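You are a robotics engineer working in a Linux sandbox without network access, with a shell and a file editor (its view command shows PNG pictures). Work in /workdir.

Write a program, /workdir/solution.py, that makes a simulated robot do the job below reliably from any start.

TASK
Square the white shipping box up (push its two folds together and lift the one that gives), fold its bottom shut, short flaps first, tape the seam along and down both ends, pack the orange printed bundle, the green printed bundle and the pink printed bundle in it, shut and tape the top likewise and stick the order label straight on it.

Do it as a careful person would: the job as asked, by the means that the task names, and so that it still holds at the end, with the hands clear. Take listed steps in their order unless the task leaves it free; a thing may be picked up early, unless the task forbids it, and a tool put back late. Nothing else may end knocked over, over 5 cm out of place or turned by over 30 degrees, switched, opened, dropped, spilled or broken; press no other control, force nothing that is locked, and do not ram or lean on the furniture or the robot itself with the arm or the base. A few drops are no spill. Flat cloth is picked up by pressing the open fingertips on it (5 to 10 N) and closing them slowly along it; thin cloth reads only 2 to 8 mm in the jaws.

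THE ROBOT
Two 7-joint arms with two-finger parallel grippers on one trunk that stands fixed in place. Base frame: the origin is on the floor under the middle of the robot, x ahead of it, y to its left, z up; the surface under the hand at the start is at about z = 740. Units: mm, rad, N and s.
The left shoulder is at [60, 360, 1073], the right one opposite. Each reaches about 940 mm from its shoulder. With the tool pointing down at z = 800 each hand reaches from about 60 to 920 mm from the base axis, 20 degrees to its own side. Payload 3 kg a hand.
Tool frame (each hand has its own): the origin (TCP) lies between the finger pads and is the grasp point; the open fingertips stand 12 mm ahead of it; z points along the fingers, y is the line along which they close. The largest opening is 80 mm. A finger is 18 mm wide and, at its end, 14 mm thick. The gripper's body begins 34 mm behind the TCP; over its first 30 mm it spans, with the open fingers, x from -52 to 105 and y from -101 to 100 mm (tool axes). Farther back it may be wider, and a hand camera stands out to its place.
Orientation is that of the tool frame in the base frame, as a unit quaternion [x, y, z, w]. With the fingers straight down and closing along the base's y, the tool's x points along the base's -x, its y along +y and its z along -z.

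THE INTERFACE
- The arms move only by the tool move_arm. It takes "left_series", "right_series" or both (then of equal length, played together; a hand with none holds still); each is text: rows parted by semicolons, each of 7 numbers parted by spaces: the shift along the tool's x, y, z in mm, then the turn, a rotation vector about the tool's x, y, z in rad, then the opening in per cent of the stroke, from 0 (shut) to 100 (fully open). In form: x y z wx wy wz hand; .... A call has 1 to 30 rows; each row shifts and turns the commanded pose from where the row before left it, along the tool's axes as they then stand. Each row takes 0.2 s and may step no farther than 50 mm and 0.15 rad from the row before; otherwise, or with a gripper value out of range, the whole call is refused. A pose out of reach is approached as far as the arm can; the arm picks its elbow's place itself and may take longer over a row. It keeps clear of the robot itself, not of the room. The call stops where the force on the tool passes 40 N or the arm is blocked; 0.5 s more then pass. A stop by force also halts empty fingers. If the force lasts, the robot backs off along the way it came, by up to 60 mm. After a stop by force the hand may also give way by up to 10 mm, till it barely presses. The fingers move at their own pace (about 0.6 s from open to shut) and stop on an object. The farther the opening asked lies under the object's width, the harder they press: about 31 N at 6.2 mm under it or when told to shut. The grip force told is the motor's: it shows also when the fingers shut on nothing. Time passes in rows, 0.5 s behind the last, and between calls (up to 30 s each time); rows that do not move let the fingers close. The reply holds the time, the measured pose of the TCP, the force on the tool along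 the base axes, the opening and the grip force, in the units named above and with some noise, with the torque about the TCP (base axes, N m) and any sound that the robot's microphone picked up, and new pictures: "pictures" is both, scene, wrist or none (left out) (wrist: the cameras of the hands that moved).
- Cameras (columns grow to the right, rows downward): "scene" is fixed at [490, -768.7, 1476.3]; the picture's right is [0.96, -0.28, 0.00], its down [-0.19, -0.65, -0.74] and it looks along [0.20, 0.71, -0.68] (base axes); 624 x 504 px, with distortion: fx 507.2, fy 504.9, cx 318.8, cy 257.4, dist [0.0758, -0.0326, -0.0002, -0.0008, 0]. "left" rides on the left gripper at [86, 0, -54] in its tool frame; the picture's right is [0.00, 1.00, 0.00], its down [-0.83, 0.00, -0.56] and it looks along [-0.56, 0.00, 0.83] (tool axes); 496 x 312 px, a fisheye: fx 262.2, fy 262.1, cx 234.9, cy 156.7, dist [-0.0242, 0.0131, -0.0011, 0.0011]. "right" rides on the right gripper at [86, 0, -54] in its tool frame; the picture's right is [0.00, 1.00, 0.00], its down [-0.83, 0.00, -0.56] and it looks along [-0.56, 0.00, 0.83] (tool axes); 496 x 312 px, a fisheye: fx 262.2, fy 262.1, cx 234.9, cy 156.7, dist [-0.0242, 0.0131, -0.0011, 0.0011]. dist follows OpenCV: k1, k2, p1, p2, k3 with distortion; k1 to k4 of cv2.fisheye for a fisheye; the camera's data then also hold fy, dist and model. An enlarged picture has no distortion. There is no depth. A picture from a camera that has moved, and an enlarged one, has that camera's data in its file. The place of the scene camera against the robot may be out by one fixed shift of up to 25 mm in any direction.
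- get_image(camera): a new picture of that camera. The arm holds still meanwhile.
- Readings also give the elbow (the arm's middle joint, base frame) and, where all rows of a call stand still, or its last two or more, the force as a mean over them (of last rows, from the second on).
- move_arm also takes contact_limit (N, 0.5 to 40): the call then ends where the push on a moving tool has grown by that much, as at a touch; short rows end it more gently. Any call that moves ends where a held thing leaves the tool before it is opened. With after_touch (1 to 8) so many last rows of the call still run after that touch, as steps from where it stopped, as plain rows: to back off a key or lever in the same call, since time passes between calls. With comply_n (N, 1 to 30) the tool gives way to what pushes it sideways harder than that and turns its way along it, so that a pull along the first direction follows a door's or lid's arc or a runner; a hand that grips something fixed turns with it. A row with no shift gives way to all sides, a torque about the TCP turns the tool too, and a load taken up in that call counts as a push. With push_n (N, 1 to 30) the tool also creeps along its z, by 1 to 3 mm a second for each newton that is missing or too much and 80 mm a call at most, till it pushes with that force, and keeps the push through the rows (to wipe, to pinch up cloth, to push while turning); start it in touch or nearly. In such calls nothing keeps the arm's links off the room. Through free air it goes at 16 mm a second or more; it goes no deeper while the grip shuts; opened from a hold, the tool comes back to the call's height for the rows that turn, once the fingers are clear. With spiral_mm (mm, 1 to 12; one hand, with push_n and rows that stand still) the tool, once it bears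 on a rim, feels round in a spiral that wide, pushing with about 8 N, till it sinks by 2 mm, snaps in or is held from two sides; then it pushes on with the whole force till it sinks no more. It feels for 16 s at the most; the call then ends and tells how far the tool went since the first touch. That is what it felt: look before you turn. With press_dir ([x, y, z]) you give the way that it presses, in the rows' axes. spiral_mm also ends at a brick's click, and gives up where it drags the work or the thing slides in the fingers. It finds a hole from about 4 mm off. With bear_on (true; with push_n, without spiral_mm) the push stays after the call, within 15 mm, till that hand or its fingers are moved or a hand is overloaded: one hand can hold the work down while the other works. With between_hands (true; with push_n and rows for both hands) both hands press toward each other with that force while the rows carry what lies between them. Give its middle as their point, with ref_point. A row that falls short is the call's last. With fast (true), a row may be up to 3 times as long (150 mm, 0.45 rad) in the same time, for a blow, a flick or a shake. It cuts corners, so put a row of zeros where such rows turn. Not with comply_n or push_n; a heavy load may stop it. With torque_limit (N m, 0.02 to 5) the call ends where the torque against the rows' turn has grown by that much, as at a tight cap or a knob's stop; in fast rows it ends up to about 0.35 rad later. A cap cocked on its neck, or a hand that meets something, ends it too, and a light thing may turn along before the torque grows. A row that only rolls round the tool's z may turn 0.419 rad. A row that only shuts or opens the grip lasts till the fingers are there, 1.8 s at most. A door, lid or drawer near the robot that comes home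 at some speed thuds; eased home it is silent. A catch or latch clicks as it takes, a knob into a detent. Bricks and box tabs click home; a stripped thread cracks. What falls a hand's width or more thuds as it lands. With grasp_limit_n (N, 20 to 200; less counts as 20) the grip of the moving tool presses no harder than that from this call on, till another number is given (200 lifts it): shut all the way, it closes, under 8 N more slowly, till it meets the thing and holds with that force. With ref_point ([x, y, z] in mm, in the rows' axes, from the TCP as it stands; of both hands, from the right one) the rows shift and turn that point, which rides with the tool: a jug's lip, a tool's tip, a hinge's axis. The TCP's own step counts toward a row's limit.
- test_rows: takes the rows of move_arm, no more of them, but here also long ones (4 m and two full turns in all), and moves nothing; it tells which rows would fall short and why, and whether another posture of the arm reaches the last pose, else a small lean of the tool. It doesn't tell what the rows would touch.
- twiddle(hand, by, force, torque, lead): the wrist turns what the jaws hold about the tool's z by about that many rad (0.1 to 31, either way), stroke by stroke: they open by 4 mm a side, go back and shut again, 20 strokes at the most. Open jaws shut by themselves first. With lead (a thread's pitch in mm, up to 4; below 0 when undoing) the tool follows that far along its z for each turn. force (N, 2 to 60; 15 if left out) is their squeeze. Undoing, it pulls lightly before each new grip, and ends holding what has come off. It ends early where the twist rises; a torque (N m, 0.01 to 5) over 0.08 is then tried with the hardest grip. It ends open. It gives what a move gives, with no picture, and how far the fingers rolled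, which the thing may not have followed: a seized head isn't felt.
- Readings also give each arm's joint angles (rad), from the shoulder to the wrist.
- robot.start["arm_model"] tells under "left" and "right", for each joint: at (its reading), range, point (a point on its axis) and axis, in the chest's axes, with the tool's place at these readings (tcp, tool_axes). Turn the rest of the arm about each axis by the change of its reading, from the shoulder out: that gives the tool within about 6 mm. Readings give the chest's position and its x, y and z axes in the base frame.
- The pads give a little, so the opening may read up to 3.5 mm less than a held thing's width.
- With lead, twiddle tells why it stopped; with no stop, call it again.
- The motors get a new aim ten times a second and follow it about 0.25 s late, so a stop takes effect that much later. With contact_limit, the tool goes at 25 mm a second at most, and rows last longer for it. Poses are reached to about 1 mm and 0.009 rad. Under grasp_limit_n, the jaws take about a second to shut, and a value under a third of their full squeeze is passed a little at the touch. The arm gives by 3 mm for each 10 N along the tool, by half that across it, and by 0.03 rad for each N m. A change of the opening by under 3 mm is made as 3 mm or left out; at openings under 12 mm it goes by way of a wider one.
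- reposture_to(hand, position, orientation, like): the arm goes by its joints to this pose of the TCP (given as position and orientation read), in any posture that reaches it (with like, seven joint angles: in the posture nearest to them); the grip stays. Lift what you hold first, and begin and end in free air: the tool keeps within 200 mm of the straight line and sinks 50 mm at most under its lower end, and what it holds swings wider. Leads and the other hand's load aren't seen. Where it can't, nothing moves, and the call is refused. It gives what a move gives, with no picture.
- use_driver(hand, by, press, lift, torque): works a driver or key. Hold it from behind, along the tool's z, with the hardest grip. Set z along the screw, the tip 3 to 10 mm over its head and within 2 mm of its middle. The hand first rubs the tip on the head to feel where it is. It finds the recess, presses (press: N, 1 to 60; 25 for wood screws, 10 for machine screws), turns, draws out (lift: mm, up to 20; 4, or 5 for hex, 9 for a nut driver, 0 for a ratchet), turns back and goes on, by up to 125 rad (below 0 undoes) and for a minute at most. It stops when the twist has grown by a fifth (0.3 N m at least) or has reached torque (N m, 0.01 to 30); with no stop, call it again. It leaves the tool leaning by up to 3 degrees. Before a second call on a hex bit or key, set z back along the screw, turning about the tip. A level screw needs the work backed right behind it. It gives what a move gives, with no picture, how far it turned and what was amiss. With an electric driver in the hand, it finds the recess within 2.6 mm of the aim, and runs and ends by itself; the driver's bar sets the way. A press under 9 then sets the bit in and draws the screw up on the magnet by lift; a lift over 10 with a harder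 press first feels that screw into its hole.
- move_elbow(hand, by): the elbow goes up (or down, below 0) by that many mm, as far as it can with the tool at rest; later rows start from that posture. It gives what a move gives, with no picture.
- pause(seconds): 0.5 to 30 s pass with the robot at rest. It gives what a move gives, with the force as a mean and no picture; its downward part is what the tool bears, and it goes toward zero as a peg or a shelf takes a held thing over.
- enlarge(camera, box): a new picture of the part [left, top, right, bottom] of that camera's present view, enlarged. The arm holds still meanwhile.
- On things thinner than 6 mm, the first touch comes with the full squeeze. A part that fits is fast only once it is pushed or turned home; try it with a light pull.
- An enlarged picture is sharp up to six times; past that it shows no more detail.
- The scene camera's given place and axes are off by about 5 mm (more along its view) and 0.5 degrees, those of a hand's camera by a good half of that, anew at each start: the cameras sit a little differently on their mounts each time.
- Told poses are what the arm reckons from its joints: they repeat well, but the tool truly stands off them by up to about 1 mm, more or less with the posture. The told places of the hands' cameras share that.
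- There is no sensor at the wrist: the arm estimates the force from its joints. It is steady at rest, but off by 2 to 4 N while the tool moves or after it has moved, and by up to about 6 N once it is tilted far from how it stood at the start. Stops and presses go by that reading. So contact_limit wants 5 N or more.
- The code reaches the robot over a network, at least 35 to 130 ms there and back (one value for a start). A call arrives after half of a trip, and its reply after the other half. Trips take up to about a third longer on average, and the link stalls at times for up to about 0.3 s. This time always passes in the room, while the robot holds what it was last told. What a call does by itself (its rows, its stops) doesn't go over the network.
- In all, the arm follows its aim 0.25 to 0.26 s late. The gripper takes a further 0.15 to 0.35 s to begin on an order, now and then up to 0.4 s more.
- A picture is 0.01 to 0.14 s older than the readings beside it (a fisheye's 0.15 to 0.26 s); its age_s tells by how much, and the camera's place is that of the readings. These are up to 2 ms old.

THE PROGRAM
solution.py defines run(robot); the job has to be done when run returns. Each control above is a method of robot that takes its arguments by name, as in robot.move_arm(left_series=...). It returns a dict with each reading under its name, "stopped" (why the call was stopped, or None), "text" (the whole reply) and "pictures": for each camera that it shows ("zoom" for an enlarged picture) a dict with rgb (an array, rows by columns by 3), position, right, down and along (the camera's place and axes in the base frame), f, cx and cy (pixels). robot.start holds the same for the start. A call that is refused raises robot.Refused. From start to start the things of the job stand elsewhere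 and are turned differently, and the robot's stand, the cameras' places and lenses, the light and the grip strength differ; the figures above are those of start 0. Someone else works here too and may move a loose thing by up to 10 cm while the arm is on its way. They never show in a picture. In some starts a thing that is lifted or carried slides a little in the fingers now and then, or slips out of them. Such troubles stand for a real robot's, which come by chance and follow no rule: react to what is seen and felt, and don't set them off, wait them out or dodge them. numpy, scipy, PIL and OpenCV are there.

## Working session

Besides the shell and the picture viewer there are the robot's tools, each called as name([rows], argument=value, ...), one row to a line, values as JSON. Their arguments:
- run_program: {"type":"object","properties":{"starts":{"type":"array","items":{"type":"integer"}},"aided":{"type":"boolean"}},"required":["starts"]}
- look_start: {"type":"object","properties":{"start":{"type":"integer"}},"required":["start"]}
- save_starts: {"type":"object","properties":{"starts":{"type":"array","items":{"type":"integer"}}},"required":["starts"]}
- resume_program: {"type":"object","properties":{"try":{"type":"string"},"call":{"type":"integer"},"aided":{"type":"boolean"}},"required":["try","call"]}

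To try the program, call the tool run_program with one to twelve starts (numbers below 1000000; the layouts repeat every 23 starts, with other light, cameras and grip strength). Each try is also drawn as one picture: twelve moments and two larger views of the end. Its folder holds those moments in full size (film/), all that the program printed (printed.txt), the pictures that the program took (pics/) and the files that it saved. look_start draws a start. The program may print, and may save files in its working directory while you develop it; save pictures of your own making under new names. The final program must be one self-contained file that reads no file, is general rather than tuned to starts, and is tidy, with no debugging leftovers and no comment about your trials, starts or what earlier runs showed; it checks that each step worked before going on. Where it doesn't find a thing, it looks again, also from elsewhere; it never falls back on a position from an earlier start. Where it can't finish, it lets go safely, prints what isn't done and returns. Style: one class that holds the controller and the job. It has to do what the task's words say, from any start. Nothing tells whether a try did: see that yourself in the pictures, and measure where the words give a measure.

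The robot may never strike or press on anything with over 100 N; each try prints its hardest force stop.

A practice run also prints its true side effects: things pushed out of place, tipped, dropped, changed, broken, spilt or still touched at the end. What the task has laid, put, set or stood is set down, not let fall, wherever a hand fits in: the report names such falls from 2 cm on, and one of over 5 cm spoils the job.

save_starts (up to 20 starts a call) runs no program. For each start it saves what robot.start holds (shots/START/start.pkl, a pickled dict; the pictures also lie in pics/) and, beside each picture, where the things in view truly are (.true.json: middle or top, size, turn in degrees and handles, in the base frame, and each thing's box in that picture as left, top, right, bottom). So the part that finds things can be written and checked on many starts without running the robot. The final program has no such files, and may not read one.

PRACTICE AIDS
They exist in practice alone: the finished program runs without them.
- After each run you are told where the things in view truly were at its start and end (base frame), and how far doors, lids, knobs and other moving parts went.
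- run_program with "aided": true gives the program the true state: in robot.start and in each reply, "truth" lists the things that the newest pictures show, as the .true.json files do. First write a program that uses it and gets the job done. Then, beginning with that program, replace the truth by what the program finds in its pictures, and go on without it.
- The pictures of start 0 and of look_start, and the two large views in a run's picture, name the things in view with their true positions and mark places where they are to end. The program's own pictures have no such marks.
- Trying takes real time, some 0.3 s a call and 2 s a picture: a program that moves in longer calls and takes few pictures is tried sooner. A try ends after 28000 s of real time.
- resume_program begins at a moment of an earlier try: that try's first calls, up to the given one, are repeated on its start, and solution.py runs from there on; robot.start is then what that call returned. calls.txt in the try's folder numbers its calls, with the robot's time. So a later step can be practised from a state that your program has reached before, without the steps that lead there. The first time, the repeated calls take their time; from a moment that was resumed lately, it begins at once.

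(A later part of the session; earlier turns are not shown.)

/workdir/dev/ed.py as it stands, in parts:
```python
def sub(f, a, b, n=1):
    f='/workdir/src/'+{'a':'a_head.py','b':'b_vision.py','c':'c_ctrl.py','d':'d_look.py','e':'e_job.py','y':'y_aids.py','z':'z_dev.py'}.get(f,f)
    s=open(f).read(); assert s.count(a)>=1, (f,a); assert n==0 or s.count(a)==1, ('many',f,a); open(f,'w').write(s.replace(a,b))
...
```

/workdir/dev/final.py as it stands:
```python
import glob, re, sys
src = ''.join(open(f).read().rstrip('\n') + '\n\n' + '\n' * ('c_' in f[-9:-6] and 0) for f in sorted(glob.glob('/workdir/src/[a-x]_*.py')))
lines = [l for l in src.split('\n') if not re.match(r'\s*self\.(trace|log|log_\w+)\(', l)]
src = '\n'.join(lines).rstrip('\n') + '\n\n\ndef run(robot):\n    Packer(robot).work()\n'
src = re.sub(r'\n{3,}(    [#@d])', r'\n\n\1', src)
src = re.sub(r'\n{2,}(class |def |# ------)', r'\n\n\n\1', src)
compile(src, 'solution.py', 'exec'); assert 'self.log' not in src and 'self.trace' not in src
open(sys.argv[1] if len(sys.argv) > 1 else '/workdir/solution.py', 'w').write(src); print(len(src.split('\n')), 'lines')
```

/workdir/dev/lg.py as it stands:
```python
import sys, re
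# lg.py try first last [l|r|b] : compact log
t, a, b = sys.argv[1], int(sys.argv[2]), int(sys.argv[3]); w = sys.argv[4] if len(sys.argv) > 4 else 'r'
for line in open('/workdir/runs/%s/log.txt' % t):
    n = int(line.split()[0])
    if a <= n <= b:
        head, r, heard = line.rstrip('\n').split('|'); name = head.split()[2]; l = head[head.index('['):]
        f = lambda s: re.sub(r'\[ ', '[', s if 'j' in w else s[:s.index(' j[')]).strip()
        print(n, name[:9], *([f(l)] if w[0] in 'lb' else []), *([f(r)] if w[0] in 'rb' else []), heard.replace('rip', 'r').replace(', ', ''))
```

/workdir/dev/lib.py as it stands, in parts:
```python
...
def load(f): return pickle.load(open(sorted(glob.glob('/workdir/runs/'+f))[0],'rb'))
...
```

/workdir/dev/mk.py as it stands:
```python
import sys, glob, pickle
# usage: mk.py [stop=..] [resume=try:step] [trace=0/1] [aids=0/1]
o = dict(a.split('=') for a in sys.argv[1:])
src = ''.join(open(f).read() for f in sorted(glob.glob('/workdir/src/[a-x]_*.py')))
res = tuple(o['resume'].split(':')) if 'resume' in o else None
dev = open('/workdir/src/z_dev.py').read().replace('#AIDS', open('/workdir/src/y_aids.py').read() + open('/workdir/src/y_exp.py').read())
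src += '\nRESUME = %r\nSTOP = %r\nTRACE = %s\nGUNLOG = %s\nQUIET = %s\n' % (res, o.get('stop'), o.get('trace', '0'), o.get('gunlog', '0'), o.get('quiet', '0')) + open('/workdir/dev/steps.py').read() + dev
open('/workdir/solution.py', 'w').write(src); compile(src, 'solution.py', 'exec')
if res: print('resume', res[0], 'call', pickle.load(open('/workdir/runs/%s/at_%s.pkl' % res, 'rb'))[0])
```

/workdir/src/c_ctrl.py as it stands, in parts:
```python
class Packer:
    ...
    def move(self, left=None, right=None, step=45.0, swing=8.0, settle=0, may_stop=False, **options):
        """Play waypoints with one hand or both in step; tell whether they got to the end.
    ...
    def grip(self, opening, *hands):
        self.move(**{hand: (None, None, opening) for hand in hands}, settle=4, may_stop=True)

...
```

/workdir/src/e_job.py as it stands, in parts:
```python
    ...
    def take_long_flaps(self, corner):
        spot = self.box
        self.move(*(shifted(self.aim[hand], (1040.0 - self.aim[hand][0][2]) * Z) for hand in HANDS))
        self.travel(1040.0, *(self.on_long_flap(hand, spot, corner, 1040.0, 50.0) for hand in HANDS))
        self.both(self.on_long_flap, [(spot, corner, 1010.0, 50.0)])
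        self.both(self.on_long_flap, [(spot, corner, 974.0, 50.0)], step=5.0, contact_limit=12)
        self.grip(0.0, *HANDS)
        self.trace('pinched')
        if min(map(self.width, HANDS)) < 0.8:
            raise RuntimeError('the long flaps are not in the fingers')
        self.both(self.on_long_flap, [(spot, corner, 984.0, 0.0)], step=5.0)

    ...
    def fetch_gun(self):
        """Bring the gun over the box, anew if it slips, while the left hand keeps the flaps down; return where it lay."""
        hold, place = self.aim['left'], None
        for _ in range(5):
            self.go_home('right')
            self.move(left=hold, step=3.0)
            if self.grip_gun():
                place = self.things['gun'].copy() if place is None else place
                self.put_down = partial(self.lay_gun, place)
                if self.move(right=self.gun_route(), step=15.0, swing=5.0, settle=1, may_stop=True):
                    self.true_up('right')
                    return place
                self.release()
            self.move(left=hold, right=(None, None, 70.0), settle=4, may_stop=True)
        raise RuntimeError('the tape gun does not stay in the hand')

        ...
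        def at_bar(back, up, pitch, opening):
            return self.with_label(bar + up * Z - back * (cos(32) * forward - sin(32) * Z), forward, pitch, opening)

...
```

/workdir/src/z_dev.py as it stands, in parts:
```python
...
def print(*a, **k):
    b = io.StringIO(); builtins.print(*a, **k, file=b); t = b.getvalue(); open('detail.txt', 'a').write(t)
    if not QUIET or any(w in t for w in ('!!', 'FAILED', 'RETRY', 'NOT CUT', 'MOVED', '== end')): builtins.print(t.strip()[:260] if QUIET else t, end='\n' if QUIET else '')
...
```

```bash
cd /workdir && ls runs/098_start25; for d in runs/098_*; do echo $d; grep -n -i "stop\|force" $d/calls.txt | tail -3 | cut -c1-250; done; tail -22 runs/098_start25/log.txt | cut -c1-300; cat src/z_dev.py | sed -n 1,80p
```

```text
at_carry.pkl
at_flip.pkl
at_green.pkl
at_home.pkl
at_label.pkl
at_long.pkl
at_open.pkl
at_orange.pkl
at_pink.pkl
at_short.pkl
at_shorts.pkl
at_splay.pkl
at_survey.pkl
at_tape1.pkl
at_tape2.pkl
at_tip.pkl
at_top.pkl
calls.txt
detail.txt
film
film.png
log.txt
pics
printed.txt
solution.py
v01_calibrate.pkl
v02_calibrate.pkl
v03_search.pkl
v04_box.pkl
v05_box.pkl
v06_box.pkl
v07_box.pkl
v08_box.pkl
v09_box.pkl
v10_held_flaps.pkl
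v11_look_at.pkl
v12_sees_gun_below.pkl
v13_look_at.pkl
v14_box.pkl
v15_box.pkl
v16_box.pkl
v17_look_at.pkl
v18_held_bundle.pkl
v19_box.pkl
v20_look_at.pkl
v21_held_bundle.pkl
v22_box.pkl
v23_look_at.pkl
v24_box.pkl
v25_look_at.pkl
v26_look_at.pkl
v27_held_bundle.pkl
v28_box.pkl
v29_box.pkl
v30_held_flaps.pkl
v31_look_at.pkl
v32_sees_gun_below.pkl
v33_look_at.pkl
v34_box.pkl
v35_look_at.pkl
v36_sees_label_on_feeder.pkl
v37_box.pkl
runs/098_start25
runs/098_start28
runs/098_start29
runs/098_start30
runs/098_start33
runs/098_start34
runs/098_start35
runs/098_start40
375 t1016 stick_label [ 520 300 1130] f[ 0.3 -1.6 1.4] w16 j[ 0.1 -0.3 0.1 2.2 0. 1.2 0.1] | [693 -92 895] f[ 0. -1.3 -2. ] w0 j[ 1.1 0.9 -1. 1.6 0.8 1.1 1.7] | 
376 t1018 stick_label [ 520 300 1130] f[ 0. -1.5 1.1] w16 j[ 0.1 -0.3 0.1 2.2 0. 1.2 0.1] | [693 -93 852] f[ 0.8 -1. -1.6] w0 j[ 1.1 1. -0.9 1.6 0.8 1. 1.7] | 
377 t1020 stick_label [ 520 300 1130] f[ 0.2 -1.4 1.3] w16 j[ 0.1 -0.3 0.1 2.2 0. 1.2 0.1] | [693 -92 848] f[-1.9 -1.5 7. ] w0 j[ 1.1 1. -0.9 1.6 0.9 1. 1.7] | 
378 t1021 stick_label [ 520 300 1130] f[ 0.2 -1.4 1.2] w16 j[ 0.1 -0.3 0.1 2.2 0. 1.2 0.1] | [693 -92 856] f[ 1.2 -2.2 -1.1] w0 j[ 1.1 1. -0.9 1.6 0.9 1. 1.7] | 
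379 t1023 stick_label [ 520 300 1130] f[ 0. -1.5 1.2] w16 j[ 0.1 -0.3 0.1 2.2 0. 1.2 0.1] | [665 -87 852] f[ 1.2 -2.6 -0.2] w0 j[ 1.2 0.9 -0.9 1.7 0.9 1. 1.7] | 
380 t1025 stick_label [ 520 300 1130] f[ 0.3 -1.4 1.5] w16 j[ 0.1 -0.3 0.1 2.2 0. 1.2 0.1] | [665 -87 848] f[-2.6 -3.5 7.3] w0 j[ 1.2 0.9 -0.9 1.7 0.9 1. 1.7] | 
381 t1026 stick_label [ 520 300 1130] f[ 0.3 -1.6 1.3] w16 j[ 0.1 -0.3 0.1 2.2 0. 1.2 0.1] | [666 -87 856] f[ 0.2 -1.8 -2.2] w0 j[ 1.2 0.9 -0.9 1.7 0.8 1. 1.7] | 
382 t1028 stick_label [ 520 300 1130] f[ 0. -1.3 1.4] w16 j[ 0.1 -0.3 0.1 2.2 0. 1.2 0.1] | [638 -82 853] f[ 0.5 -0.9 -0.8] w0 j[ 1.3 0.9 -0.9 1.8 0.8 0.9 1.7] | 
383 t1030 stick_label [ 520 300 1130] f[ 0.4 -1.8 1.4] w16 j[ 0.1 -0.3 0.1 2.2 0. 1.2 0.1] | [638 -82 848] f[-2.7 -2.6 9. ] w0 j[ 1.3 0.9 -0.9 1.8 0.9 0.9 1.7] | 
384 t1031 stick_label [ 520 300 1130] f[-0.1 -1.5 1.3] w16 j[ 0.1 -0.3 0.1 2.2 0. 1.2 0.1] | [638 -82 856] f[-0.1 -1.8 -0.7] w0 j[ 1.3 0.9 -0.9 1.8 0.9 0.9 1.7] | 
385 t1032 stick_label [ 520 300 1130] f[ 0.4 -1.3 1.5] w16 j[ 0.1 -0.3 0.1 2.2 0. 1.2 0.1] | [610 -78 852] f[ 1.3 -1.8 -0.2] w0 j[ 1.3 0.8 -1. 1.9 0.9 0.9 1.7] | 
386 t1034 stick_label [ 520 300 1130] f[ 0.1 -1.6 1.2] w16 j[ 0.1 -0.3 0.1 2.2 0. 1.2 0.1] | [610 -77 847] f[-2.8 -2.7 8.8] w0 j[ 1.3 0.8 -0.9 1.9 0.9 0.9 1.7] | 
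387 t1036 stick_label [ 520 300 1130] f[ 0.3 -1.6 1.4] w16 j[ 0.1 -0.3 0.1 2.2 0. 1.2 0.1] | [610 -78 856] f[ 0.8 -1.7 -0.8] w0 j[ 1.3 0.8 -1. 1.9 0.8 0.9 1.7] | 
388 t1038 rise [ 520 300 1130] f[ 0.1 -1.2 0.9] w16 j[ 0.1 -0.3 0.1 2.2 0. 1.2 0.1] | [ 610 -77 1099] f[-0.5 -1.6 -2. ] w0 j[ 1.6 0.5 -1.3 1.7 0.5 1.3 1.9] | 
389 t1038 repose [ 520 300 1130] f[ 0. -1.2 0.9] w16 j[ 0.1 -0.3 0.1 2.2 0. 1.2 0.1] | [ 611 -77 1100] f[-0.5 -2.2 -1.3] w0 j[ 1.6 0.5 -1.3 1.7 0.5 1.3 1.9] | 
390 t1042 repose [ 520 300 1130] f[ 0.9 -1.9 -0.3] w16 j[ 0.1 -0.3 0.1 2.2 0. 1.2 0.1] | [ 520 -300 1130] f[-0.6 -1.9 -1.5] w0 j[ 0.1 -0.3 0.1 2.2 0. 1.2 0.1] | 
391 t1046 travel [ 673 37 1018] f[ 1.4 -0.6 1.2] w16 j[ 0.3 0.5 0.3 1.5 -0.1 1.2 -1.2] | [ 643 -130 1019] f[ 1.6 -2.1 -0.4] w0 j[ 0.2 0.3 0.2 1.8 -0.1 1. -1. ] | 
392 t1046 look [ 673 37 1018] f[ 1.4 -0.6 1.2] w16 j[ 0.3 0.5 0.3 1.5 -0.1 1.2 -1.2] | [ 643 -130 1019] f[ 1.6 -2.1 -0.4] w0 j[ 0.2 0.3 0.2 1.8 -0.1 1. -1. ] | 
393 t1046 look [ 673 37 1018] f[ 1.4 -0.6 1.2] w16 j[ 0.3 0.5 0.3 1.5 -0.1 1.2 -1.2] | [ 643 -130 1019] f[ 1.6 -2.1 -0.4] w0 j[ 0.2 0.3 0.2 1.8 -0.1 1. -1. ] | 
394 t1047 rise [ 674 37 1101] f[1.2 0. 0.1] w16 j[ 0.3 0.5 0.3 1.4 -0.1 1.3 -1.2] | [ 643 -131 1099] f[ 1. -2.5 -1.4] w0 j[ 0.2 0.2 0.2 1.7 -0. 1.2 -1. ] | 
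395 t1050 repose [ 520 300 1130] f[ 1.3 0.1 -0.6] w16 j[ 0.1 -0.3 0. 2.2 0. 1.2 0.1] | [ 643 -131 1099] f[ 0.8 -1.5 -0.9] w0 j[ 0.2 0.2 0.2 1.7 -0. 1.2 -1. ] | 
396 t1052 repose [ 520 300 1130] f[ 0.2 -0.3 0.6] w16 j[ 0.1 -0.3 0. 2.2 0. 1.2 0.1] | [ 520 -301 1130] f[ 0.6 -0.9 -1.1] w0 j[ 0.1 -0.3 0. 2.2 0. 1.2 0.1] | 

import pickle, os, inspect
VERBOSE = 0
import builtins, io
def print(*a, **k):
    b = io.StringIO(); builtins.print(*a, **k, file=b); t = b.getvalue(); open('detail.txt', 'a').write(t)
    if not QUIET or any(w in t for w in ('!!', 'FAILED', 'RETRY', 'NOT CUT', 'MOVED', '== end')): builtins.print(t.strip()[:260] if QUIET else t, end='\n' if QUIET else '')
np.set_printoptions(precision=1, suppress=True, linewidth=200)
class Proxy:
    def __init__(s, robot, n): s.r, s.n, s.Refused, s.start = robot, n, robot.Refused, robot.start
    def __getattr__(s, name):
        f = getattr(s.r, name)
        def g(**k):
            s.n += 1
            return f(**k)
        return g
def brief(truth):
    o = []
    for t in truth:
        n = t['name']
        if n == 'white shipping box': o.insert(0, 'BOX%s y%.0f t%.0f' % ([int(v) for v in t['centre']], t['yaw'], t['tilt']))
        elif 'now' in t: o.append(''.join(w[0] for w in n.split()[3:]).replace('bw', 'Bw') + '=%.0f' % t['now'])
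    return ' '.join(sorted(o))
class Dev(Packer):
    k = 0; T = {}; margin = {}
    def note(s, reply):
        r = super().note(reply)
        if 'truth' in reply: s.T = {**s.T, **{t['name']: t for t in reply['truth']}}; s.seen = reply['truth']
        lo, hi = np.array([-2.86,-1.73,-2.86,0.1,-2.86,-0.58,-3.65]), np.array([2.86,1.73,2.86,3.04,2.86,3.12,2.08])
        for h in HANDS:
            if h + '_joint angles' in reply:
                q = np.array(reply[h + '_joint angles']); m = np.minimum(q - lo, hi - q)
                if m.min() < s.margin.get(h, (9,))[0]: s.margin[h] = (round(float(m.min()), 2), 'j%d' % (m.argmin() + 1), s.robot.n)
        if reply.get('stopped') and 'changed' not in reply['stopped'] or 'out of reach' in reply['text']: print('  !! call', s.robot.n, reply.get('stopped'), [t[:200] for t in reply['text'].split('\n') if 'out of reach' in t])
        with open('log.txt', 'a') as f: f.write('%d t%.0f %s %s | %s\n' % (s.robot.n, s.reading['time'], [x.function for x in inspect.stack()[1:6] if x.function not in ('move', 'both', 'note')][0], ' | '.join(' '.join(('%s f%s w%.0f j%s' % (s.pose(h)[0].round().astype(int), s.force(h), s.width(h), np.array(s.reading[h + '_joint angles']))).split()) for h in HANDS), reply.get('heard') or ''))
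        if 'thud' in str(reply.get('heard')): print('  !! thud at', s.robot.n)
        return r
    def move(s, *a, **k):
        ok = super().move(*a, **k)
        for h in HANDS:
            d = s.pose(h)[0] - s.aim[h][0]; e = np.degrees(Rotation.from_matrix(s.pose(h)[1].T @ s.aim[h][1]).magnitude())
            if np.linalg.norm(d) > 4 + 0.8 * np.linalg.norm(s.force(h)) or e > 4: print('  ?? call', s.robot.n, h, d, '%.1f deg' % e, s.force(h), repr(s.reading['text'][:VERBOSE]))
        if GUNLOG and s.held is not None and s.width('right') > 15 and s.width('right') < 30:
            s.T = {}; s.note(s.robot.get_image(camera='scene')); s.gun_in_hand(True)
        return ok
    def log(s, *a): print('', *['%.2f' % v if isinstance(v, (float, np.floating)) else getattr(getattr(v, 'func', v), '__name__', v) for v in a], end=';')
    def show(s, tag):
        o = [tag, '#%d' % s.robot.n, 't=%.0f' % s.reading['time']]
        for h in HANDS: o.append('%s%s f%s w%.0f' % (h[0].upper(), np.round(s.pose(h)[0]).astype(int), s.force(h), s.width(h)) + ' j%.1f,%.1f,%.1f' % tuple(s.reading[h + '_joint angles'][4:]))
        print(' '.join(' '.join(o).split()), s.heard[-30:])
    def trace(s, tag, pic=None):
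        if TRACE or pic: s.show(tag)
        if TRACE > 1 if pic is None else pic:
            rep = s.note(s.robot.get_image(camera='scene')); s.k += 1
            cv2.imwrite('s%02d_%s.png' % (s.k, tag), rep['pictures']['scene']['rgb'][:, :, ::-1])
            if 'truth' in rep: print('     ', brief(rep['truth']))
#AIDS
def run(robot):
    first, n = 0, 0
    if RESUME:
        n, d = pickle.load(open('/workdir/runs/%s/at_%s.pkl' % RESUME, 'rb')); first = [a for a, *_ in STEPS].index(RESUME[1])
    p = Dev(Proxy(robot, n))
    if RESUME:
        p.__dict__.update(d); p.reading.update(robot.start)
        for h in HANDS:
            if np.linalg.norm(p.pose(h)[0] - p.aim[h][0]) > 3 + 0.45 * np.linalg.norm(p.force(h)): print('resync', h); p.aim[h] = p.pose(h)
    for name, fn in STEPS[first:]:
        pickle.dump((p.robot.n, {k: v for k, v in p.__dict__.items() if k not in ('robot', 'pictures', 'put_down')}), open('at_%s.pkl' % name, 'wb'))
        print('==', name, p.robot.n, *['%s%s' % (h[0], m) for h, m in p.margin.items() if m[0] < 0.1]); p.margin = {}
        if name == STOP: return
        try: fn(p)
        except (RuntimeError, robot.Refused) as e:
            import traceback
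            print('FAILED', e, [(f.name, f.lineno) for f in traceback.extract_tb(e.__traceback__)][1:]); p.trace('failed', True); print([p.reading[h + '_joint angles'] for h in HANDS]); return
    print('== end', p.robot.n, p.margin)
```

```bash
cd /workdir && for d in runs/098_*; do echo $d; grep -h "!!" $d/printed.txt | cut -c1-200; grep "peel_label" -A1 $d/log.txt | sed -n 2,4p | cut -d'|' -f2 | cut -c1-60; done
```

```text
runs/098_start25
 [ 749 -517 826] f[ 3. -1.6 -1.3] w40 j[-0.5 0.7 0.3 1.8 2.1
 [ 750 -517 832] f[ 2.5 -0.6 10.5] w0 j[-0.5 0.7 0.3 1.8 2.1
 [ 745 -518 846] f[ 2. -1.4 -2.5] w0 j[-0.5 0.7 0.3 1.8 2.1 
runs/098_start28
!! call 208 stopped in row 6 (left hand): the held thing left the tool; the commanded pose is now the measured one []
!! thud at 208
 [ 826 -523 826] f[-1.3 -0.2 2.9] w40 j[ 0. 1.1 -0.3 1.6 0.2
 [ 828 -524 833] f[ 2.7 -0.1 10.1] w0 j[ 0. 1.1 -0.3 1.6 0.2
 [ 824 -522 846] f[-0.5 0.9 0.9] w0 j[ 0.1 1. -0.3 1.7 0.2 -
runs/098_start29
 [ 771 -465 827] f[ 1.9 1.3 -1. ] w40 j[ 0.4 0.9 -0.6 1.8 2.
 [ 774 -465 833] f[4.3 0.9 7.9] w0 j[ 0.4 0.9 -0.6 1.8 2.7 0
 [ 768 -466 847] f[ 1.6 1. -2.5] w0 j[ 0.4 0.8 -0.6 1.8 2.6 
runs/098_start30
!! call 344 stopped in row 1 (right hand): the force on the tool passed its limit at 40 N (the readings are from after the stop); the commanded pose is now the measured one []
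 [ 848 -423 827] f[-4. -2.5 -1.5] w40 j[ 0.5 1.1 -0.7 1.4 2.
 [ 847 -423 834] f[-0.9 -2.5 5.3] w0 j[ 0.5 1.1 -0.7 1.4 2.6
 [ 842 -423 844] f[-2.2 -2.8 -2.3] w0 j[ 0.5 1.1 -0.7 1.4 2.
runs/098_start33
!! call 355 stopped in row 1 (right hand): the force on the tool passed its limit at 40 N (the readings are from after the stop); the commanded pose is now the measured one []
 [ 705 -419 826] f[-0.7 1.6 1.9] w40 j[-0.3 0.6 0.2 2. 2.7 0
 [ 708 -419 833] f[-2.8 1.9 4.4] w0 j[-0.3 0.6 0.2 2. 2.7 0.
 [ 702 -421 846] f[ 0.5 1.7 -0.3] w0 j[-0.3 0.5 0.2 2. 2.7 0
runs/098_start34
 [ 680 -474 827] f[-0.3 0.9 -2.6] w40 j[ 1.1 1.3 -1.2 2.1 2.
 [ 682 -474 832] f[ 5.3 -1.9 9.1] w1 j[ 1.1 1.3 -1.2 2.1 2.8
 [ 676 -473 846] f[ 0.6 -0.9 -2.7] w0 j[ 1.1 1.3 -1.2 2.2 2.
runs/098_start35
!! call 312 stopped in row 8 (right hand): the held thing left the tool; the commanded pose is now the measured one []
!! call 315 stopped in row 2 (left hand): the force on the tool passed its limit at 40 N (the readings are from after the stop); the commanded pose is now the measured one []
!! call 389 stopped in row 2 (right hand): the force on the tool passed its limit at 40 N (the readings are from after the stop); the commanded pose is now the measured one []
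 [ 665 -533 827] f[-3.3 0.2 -1.9] w40 j[ 0.5 0.7 -0.8 2.1 2.
 [ 667 -533 832] f[-2.9 -0.1 0. ] w0 j[ 0.5 0.7 -0.8 2.1 2.8
 [ 662 -532 846] f[-2.5 0.8 -3.2] w0 j[ 0.5 0.7 -0.8 2.1 2.7
runs/098_start40
 [ 734 -555 826] f[-2.1 0.8 0.8] w40 j[-0.5 0.7 0.3 1.8 2.4 
 [ 733 -555 834] f[-6.8 0.7 12.8] w0 j[-0.5 0.7 0.3 1.8 2.4 
 [ 730 -556 846] f[-1.4 0.6 -1.4] w0 j[-0.6 0.7 0.3 1.8 2.3 
```

```bash
cd /workdir && cat dev/ed.py; cat src/y_aids.py | cut -c1-260; grep -h "label" runs/098_start30/detail.txt | tail -5 | cut -c1-400; ls shots | head -3; python3 - <<'E'
import json,glob
f=sorted(glob.glob('/workdir/shots/*/pics/*scene.true.json'))[0]
for t in json.load(open(f)):
    if 'label' in t['name']: print(t)
E
```

```text
def sub(f, a, b, n=1):
    f='/workdir/src/'+{'a':'a_head.py','b':'b_vision.py','c':'c_ctrl.py','d':'d_look.py','e':'e_job.py','y':'y_aids.py','z':'z_dev.py'}.get(f,f)
    s=open(f).read(); assert s.count(a)>=1, (f,a); assert n==0 or s.count(a)==1, ('many',f,a); open(f,'w').write(s.replace(a,b))
def cut(f, a, b, new):
    f='/workdir/src/'+{'a':'a_head.py','b':'b_vision.py','c':'c_ctrl.py','d':'d_look.py','e':'e_job.py','y':'y_aids.py','z':'z_dev.py'}.get(f,f)
    s=open(f).read(); assert s.count(a)==1,(a,s.count(a)); i=s.index(a); j=s.index(b,i+1) if b else len(s); open(f,'w').write(s[:i]+new+s[j:])
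    def look(s, *hands):
        s.T = {}; super().look(*hands); s.k += 1; s.qs = []
        import sys; tag = sys._getframe(1).f_code.co_name.replace('look_at_', '')
        pickle.dump(dict(pictures={h: {k: v for k, v in p.items() if k != 'tones'} for h, p in zip(hands or HANDS, s.pictures)}, truth=s.T, held=s.held, things=s.things,
                         reading={k: v for k, v in s.reading.items() if k not in ('pictures', 'arm_model')}, box=s.box), open('v%02d_%s.pkl' % (s.k, tag), 'wb'))
    def find(s, *a, **k):
        r = super().find(*a, **k); s.qs.append('%.2f' % r[2]); return r
    def true_corner(s):
        for n, k in (('left wall', 1), ('right wall', 1), ('back wall', -1)):
            t = s.T.get('white shipping box ' + n)
            if t: return t['now'] if k > 0 else 180 - t['now']
    def err(s, name):
        t = s.T.get({'gun': 'red tape gun', 'label': 'order label'}.get(name, name + ' printed bundle'))
        if not t: return s.things[name].round()
        e = s.things[name] - [*(t['handles'][0] if name == 'gun' else t['centre'])[:2], t['yaw'] + 90 * (name == 'label')]; e[2] = (e[2] + 90) % 180 - 90
        return 'e%s' % e.round().astype(int)
    def search(s, names, *a):
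        try: return super().search(names, *a)
        finally: print('   search v%d' % s.k, *s.qs, *[s.err(n) for n in names if n in s.things])
    def look_at(s, name, *a):
        g = s.things[name].copy()
        try: super().look_at(name, *a)
        finally: print('   %s v%d' % (name, s.k), *s.qs, s.err(name), 'MOVED %s' % (s.things[name] - g) if np.abs(s.things[name] - g)[:2].max() > 12 else '')
    def look_at_box(s, *states):
        g = s.box.copy()
        try: super().look_at_box(*states)
        finally: print('   %s v%d' % (s.state, s.k), *s.qs, s.box, 'd%s' % (s.box - g).round().astype(int), 'c%.0f' % (s.corner or 0), s.true_corner() if s.state in ('sleeve', 'upturned', 'half shut') else '', brief(s.T.values()) if s.state in ('half shut', 's
    def log_gun(s):
        if s.held is not None: s.T = {}; s.note(s.robot.get_image(camera='scene')); s.gun_in_hand(True)
    last = np.zeros(6)
    def gun_in_hand(s, changes=False):
        t = s.T.get('red tape gun')
        if t:
            p, R = s.pose('right'); Q = s.held[1].T @ R.T; now = np.r_[Q @ (np.array(t['handles'][0]) - p) + GUN_GRIP, Q @ (np.array(t['centre']) - p) + GUN_GRIP - [93, 18, 0]]
            if not changes or np.abs(now - s.last).max() > 2.5: s.last = now; print('   gun in hand #%d t%.0f' % (s.robot.n, s.reading['time']), now.round().astype(int), 'g%.0f' % s.reading['right_gripper_force'], s.reading['right_ft_torque'], s.force('right')
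    def look_at_held_bundle(s, hand, colour):
        h = s.held
        try: super().look_at_held_bundle(hand, colour)
        finally:
            p, R = s.pose(hand); t = s.T.get(colour + ' printed bundle')
            if t: print(' true slip', h[1].T @ (R.T @ (np.array(t['centre']) - p) - h[0]), t['tilt'])
    def log_label(s):
        t = s.T.get('order label'); c, u, n = axes(s.box)
        if t: print('   label at', round((t['centre'] - c) @ u), round((t['centre'] - c) @ n), t['centre'][2], t['yaw'] + 90 - s.box[2], t['tilt'])
    def faces_in_box(s):
        s.qs = []; r = super().faces_in_box(); print('    faces', r, *s.qs); return r
    def log_box(s, colour):
        c, u, n = axes(s.box)
        print('    ', [(t['name'][0], round((t['centre'] - c) @ u), round((t['centre'] - c) @ n), t['centre'][2], round(t['yaw'] - s.box[2]), t['tilt']) for t in s.T.values() if 'bundle' in t['name'] and np.linalg.norm((t['centre'] - c)[:2]) < 150])
 tape 0.95;== label 336
   label v32 1.00 e[1 1 0] 
 label 0.82 [ -7.6 -36.8   0.2];   label at 4 -39 835.0 0.34832396344400607 0
0
1
10Traceback (most recent call last):
  File "<stdin>", line 4, in <module>
TypeError: string indices must be integers, not 'str'
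```

```bash
cd /workdir && python3 - <<'E'
import json,glob
f=sorted(glob.glob('/workdir/shots/*/pics/*scene.true.json'))[0]
d=json.load(open(f))
L = d if isinstance(d,list) else [v for v in d.values() if isinstance(v,list)][0]
for t in L:
    if 'label' in t['name']: print(t)
E
sed -n '342,346p' runs/098_start30/calls.txt | cut -c1-300; python3 dev/lg.py 098_start30 342 347 r; python3 dev/lg.py 098_start25 361 368 r
```

```text
{'name': 'order label', 'centre': [773.0, -465.0, 815.0], 'size': [76.0, 114.0, 0.0], 'yaw': -90.0, 'tilt': 0, 'foot_top_z': [814.0, 816.0], 'box': [414, 389, 515, 459]}
{'name': 'label feeder', 'centre': [799.0, -465.0, 777.0], 'size': [120.0, 118.0, 75.0], 'yaw': -90.0, 'tilt': 0, 'foot_top_z': [740.0, 815.0], 'box': [424, 374, 541, 492]}
342 947.4 s move_arm
343 949.7 s move_arm
344 951.3 s move_arm
345 952.9 s move_arm
346 957.4 s move_arm
342 peel_labe [822 -422 842] f[-3.6 -2.9 -1.3] w40  
343 peel_labe [848 -423 827] f[-4. -2.5 -1.5] w40  
344 grip [847 -423 834] f[-0.9 -2.5 5.3] w0  
345 peel_labe [842 -423 844] f[-2.2 -2.8 -2.3] w0  
346 peel_labe [847 -424 943] f[-4.3 -4. -1.4] w0  
347 peel_labe [804 -422 1039] f[-2.6 -4.1 -1.8] w0  
361 peel_labe [723 -525 842] f[2.2 -1.4 -1.8] w40  
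362 peel_labe [749 -517 826] f[3. -1.6 -1.3] w40  
363 grip [750 -517 832] f[2.5 -0.6 10.5] w0  
364 peel_labe [745 -518 846] f[2. -1.4 -2.5] w0  
365 peel_labe [748 -517 945] f[3.4 -2.3 -3.8] w0  
366 peel_labe [706 -529 1041] f[1.8 -2.5 -1.4] w0  
367 look [706 -529 1041] f[1.8 -2.5 -1.4] w0  
368 repose [636 -82 1044] f[2.6 -1.3 -0.2] w0  
```

```bash
cd /workdir/dev && cat > tmp_e.py <<'E'
from ed import *
sub('e', """contact_limit=12)
        self.grip(0.0, 'right')
        self.move(right=at_bar(22, 20, 32, 0.0), step=3.0)""", """contact_limit=12)
        self.move(right=at_bar(18, 7, 32, 50.0), step=3.0)
        self.grip(0.0, 'right')
        self.move(right=at_bar(22, 20, 32, 0.0), step=3.0)""")
sub('e', "self.move(left=hold, right=(None, None, 70.0), settle=4, may_stop=True)", "self.move(left=hold, right=(None, None, 70.0), step=2.0, settle=4, may_stop=True)")
E
python3 tmp_e.py && cd .. && python3 dev/lg.py 098_start35 310 317 b && python3 dev/mk.py resume=098_start30:label quiet=0
```

```text
310 grip_gun [578 -38 848] f[-3.5 1.8 15.8] w48 [751 -361 771] f[-1.8 1.9 -3. ] w29  
311 grip [578 -38 848] f[-3.1 1.6 16.2] w48 [751 -361 770] f[-2. 1.5 -1.5] w22  
312 fetch_gun [578 -38 851] f[-0.1 1.6 7.1] w48 [747 -361 865] f[0. 0.8 -0.5] w0  
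313 grip [578 -38 851] f[-0.8 2. 8.2] w48 [746 -361 864] f[-0.1 0.5 -0.5] w56  
314 rise [578 -38 851] f[-0.7 2.2 8.2] w48 [747 -361 900] f[0.3 0.8 -3.3] w56  
315 fetch_gun [578 -38 850] f[1.3 0.3 6.1] w48 [747 -361 900] f[-0.5 0.5 -3.2] w56  
316 rise [578 -38 851] f[0. 1.4 7.7] w48 [746 -361 1100] f[0. 2.1 -1.7] w56  
317 repose [578 -38 850] f[-0.4 1.9 7.6] w48 [521 -300 1130] f[0.3 1.4 -1.1] w56  
resume 098_start30 call 336
```

resume_program(try="098_start30", call=336, aided=true)

```text
start 30: the program ran to its end; ended at 1021 s after 42 calls; force stops 0; side effects: none; picture: runs/099_start30/film.png
truly, at the start (base frame, mm): white shipping box middle [666.0, 113.0, 742.0], turned -86.0 degrees; orange printed bundle middle [733.0, 300.0, 754.0], turned -4.0 degrees; white shipping box inside top [627.0, 111.0, 823.0], turned -86.0 degrees; green printed bundle middle [843.0, 400.0, 754.0], turned 2.0 degrees; pink printed bundle middle [779.0, 493.0, 754.0], turned -15.0 degrees; order label middle [897.0, -426.0, 815.0], turned -92.0 degrees; white shipping box back bottom flap middle [590.0, -52.0, 751.0], turned to 0.0 degrees (shut 90.0, open 0.0); white shipping box back wall middle [676.0, -47.0, 751.0], turned to 178.0 degrees (shut 90.0, open 0.0); white shipping box front bottom flap middle [580.0, 108.0, 742.0], turned to 0.0 degrees (shut 90.0, open 0.0); white shipping box left bottom flap middle [581.0, 163.0, 748.0], turned to 0.0 degrees (shut 90.0, open 0.0); white shipping box back top flap middle [762.0, -41.0, 751.0], turned to 0.0 degrees (shut 90.0, open 0.0); white shipping box left wall middle [663.0, 168.0, 748.0], turned to 2.0 degrees (shut 90.0, open 0.0); white shipping box front top flap middle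 [752.0, 118.0, 742.0], turned to 0.0 degrees (shut 90.0, open 0.0); white shipping box left top flap middle [745.0, 173.0, 748.0], turned to 0.0 degrees (shut 90.0, open 0.0)
truly, at the end (base frame, mm): white shipping box middle [667.0, -84.0, 787.0], turned 165.0 degrees; order label middle [676.0, -43.0, 835.0], turned -105.0 degrees; white shipping box right top flap middle [597.0, 20.0, 829.0], turned to 89.9 degrees (shut 90.0, open 0.0); white shipping box front top flap middle [678.0, -45.0, 833.0], turned to 90.2 degrees (shut 90.0, open 0.0); white shipping box right wall middle [558.0, 31.0, 787.0], turned to 90.2 degrees (shut 90.0, open 0.0); white shipping box back top flap middle [701.0, 34.0, 833.0], turned to 90.2 degrees (shut 90.0, open 0.0)
truly, parts that move: white shipping box back bottom flap turns from 90 (shut) to 0 (open) degrees: 0 at the start, 0 to 90.4 on the way, 90 at the end; white shipping box back wall turns from 90 (shut) to 0 (open) degrees: 178 at the start, 45 to 178 on the way, 89.8 at the end; white shipping box front bottom flap turns from 90 (shut) to 0 (open) degrees: 0 at the start, -0.4 to 90.4 on the way, 90 at the end; white shipping box left bottom flap turns from 90 (shut) to 0 (open) degrees: 0 at the start, 0 to 151.9 on the way, 89.7 at the end; white shipping box back top flap turns from 90 (shut) to 0 (open) degrees: 0 at the start, -142.2 to 90.3 on the way, 90.2 at the end; white shipping box left wall turns from 90 (shut) to 0 (open) degrees: 2 at the start, 2 to 135 on the way, 90.2 at the end; white shipping box front top flap turns from 90 (shut) to 0 (open) degrees: 0 at the start, -148.7 to 90.3 on the way, 90.2 at the end; white shipping box left top flap turns from 90 (shut) to 0 (open) degrees: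 0 at the start, 0 to 122.7 on the way, 89.9 at the end
== label 336
   label v32 1.00 e[1 2 0] 
 feeder 0.35;   top shut v34 0.97 [688.9  -3.2 -15.2] d[-6  2  0] c834  
 label 0.82 [-13.  -37.3   0.3];   label at -2 -42 835.0 0.2354123822108214 0
== home 375
== end 378 {'left': (0.8, 'j4', 378), 'right': (0.81, 'j4', 378)}
```

```bash
cd /workdir && python3 dev/lg.py 099_start30 342 349 r; python3 dev/final.py /workdir/dev/final_check.py; python3 -m pyflakes dev/final_check.py 2>&1 | head; python3 - <<'E'
import ast,re
s=open('/workdir/dev/final_check.py').read(); t=ast.parse(s)
# unused locals / module names / methods
for f in ast.walk(t):
    if isinstance(f, ast.FunctionDef):
        st={n.id for n in ast.walk(f) if isinstance(n,ast.Name) and isinstance(n.ctx,ast.Store)}
        ld={n.id for n in ast.walk(f) if isinstance(n,ast.Name) and isinstance(n.ctx,ast.Load)}
        args={a.arg for a in f.args.args}-{'self'}
        u=(st|args)-ld-{'_'}
        if u: print('unused in',f.name,u)
        if len(re.findall(r'\b'+f.name+r'\b',s))<2: print('unused def',f.name)
for n in t.body:
    if isinstance(n,ast.Assign):
        for x in ast.walk(n.targets[0]):
            if isinstance(x,ast.Name) and len(re.findall(r'\b'+x.id+r'\b',s))<2: print('unused const',x.id)
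for a in set(re.findall(r'self\.(\w+) =',s)):
    if len(re.findall(r'self\.'+a+r'\b(?! =[^=])',s))<1: print('unused attr',a)
L=s.split('\n'); print([(w,sum(len(l)>w for l in L)) for w in (100,110,120,125,130)])
for i,l in enumerate(L,1):
    if len(l)>120: print(i,len(l),l.strip()[:60])
E
```

```text
342 peel_labe [822 -422 842] f[-4.1 -1.7 -0.3] w40  
343 peel_labe [848 -422 826] f[-2.9 -2.7 -0.9] w40  
344 peel_labe [848 -422 832] f[-3.8 -3.6 -0.5] w40  
345 grip [849 -422 833] f[-2.8 -2.9 3. ] w0  
346 peel_labe [844 -422 846] f[-3.7 -3.4 -1.1] w0  
347 peel_labe [847 -422 945] f[-5.5 -2.1 -1.3] w0  
348 peel_labe [804 -420 1041] f[-3. -2.4 -0.4] w0  
349 look [804 -420 1041] f[-3. -2.4 -0.4] w0  
1498 lines
python3.13: No module named pyflakes
unused def __init__
unused in open_flat {'n'}
unused in hold_taped_part {'u'}
unused in turn_over {'u'}
unused in spread {'u'}
[(100, 169), (110, 95), (120, 37), (125, 19), (130, 7)]
182 121 hues = {'orange': np.minimum(red - green, green - blue), 'pi
194 121 maps[tone, spread] = cv2.GaussianBlur(cv2.dilate(maps[tone],
258 131 return [edge(tone, *([middle[0] + end * half_long, middle[1]
264 131 return [edge(tone, *([middle[0] + end * half_long, middle[1]
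277 131 tip, heel, far = np.array([[-8.0, 9.3, -11.5], [-8.0, 9.3, 4
299 125 pairs = [(side * across, 131.0 * X) for side in (-1, 1)] + [
324 132 features += [edge('light', crease + 133.0 * end * X, crease 
358 128 features = packed_model(colour, width, top, None) + bands(wi
376 124 + [edge('orange', [end * half_long, half_wide - 12.0, height
521 128 if not self.move(**{hand: shifted(self.aim[hand], -depth * Z
541 123 places = {hand: start[0] + part * (goals.get(hand, start)[0]
601 124 self.mounts[hand] += [self.pictures[0][axis] @ (place - pose
616 126 self.travel(height, **{hand: ([ahead, SIDE[hand] * aside, he
713 128 spot, _, quality = self.find(stuck_label_model, (*(centre - 
724 128 models += [('plain', partial(overturned_model, *way), 0.5) f
747 135 (along, *_, pitch), quality = fit([seen], partial(held_model
759 125 return room + 3 * min(10.0, *(clearance(on, 215.0, 126.0, se
810 121 self.both(on_fold, [stage for stage in stages if stage[0] + 
864 122 return centre + SIDE[hand] * ((WIDE / 2 + CARD / 2) * across
918 126 """Where the right arm can tape both ends, and the hands and
939 123 self.both(self.on_long_flap, [(spot, 90.0, 984.0, 0.0) for s
992 125 """Press both short flaps far in at once, so that the box do
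1028 126 self.move(right=[shifted(on_long('right', -79, 66, 25, 20), 
1062 125 if room('hand on gun', shift) > 3.0 and all(room('gun', part
1093 122 """Bring the gun over the box, anew if it slips, while the l
1115 121 nearest = np.argmin([Rotation.from_matrix(self.aim['right'][
1162 133 self.move(right=[at(face - 7, 4, lean / 2), at(face - 7, 20)
1180 130 self.move(right=[at(along, 8.5 - lean / 25, lean) for along,
1188 122 self.move(right=[at(3 - HALF_LONG - 22 * sin(over), 21 * cos
1214 123 self.move(right=[self.with_gun(end, along - 50, 60, lean), s
1238 125 self.move(left=[shifted(self.aim['left'], 30 * Z), shifted(s
1272 123 return centre + SIDE[hand] * (WIDE / 2 + CARD / 2 + outward)
1284 127 return np.maximum([stretch(hand, waypoint) - REACH - 6.0, jo
1287 126 """Choose a hand, an end of a bundle and a lean; return cost
1304 129 """Choose where to press on a bundle and how to slide it to 
1370 127 self.move(**{hand: [shifted(self.aim[hand], 3.0 * Z + aside 
1476 131 ('fold the short top flaps', partial(self.persist, self.fold
```

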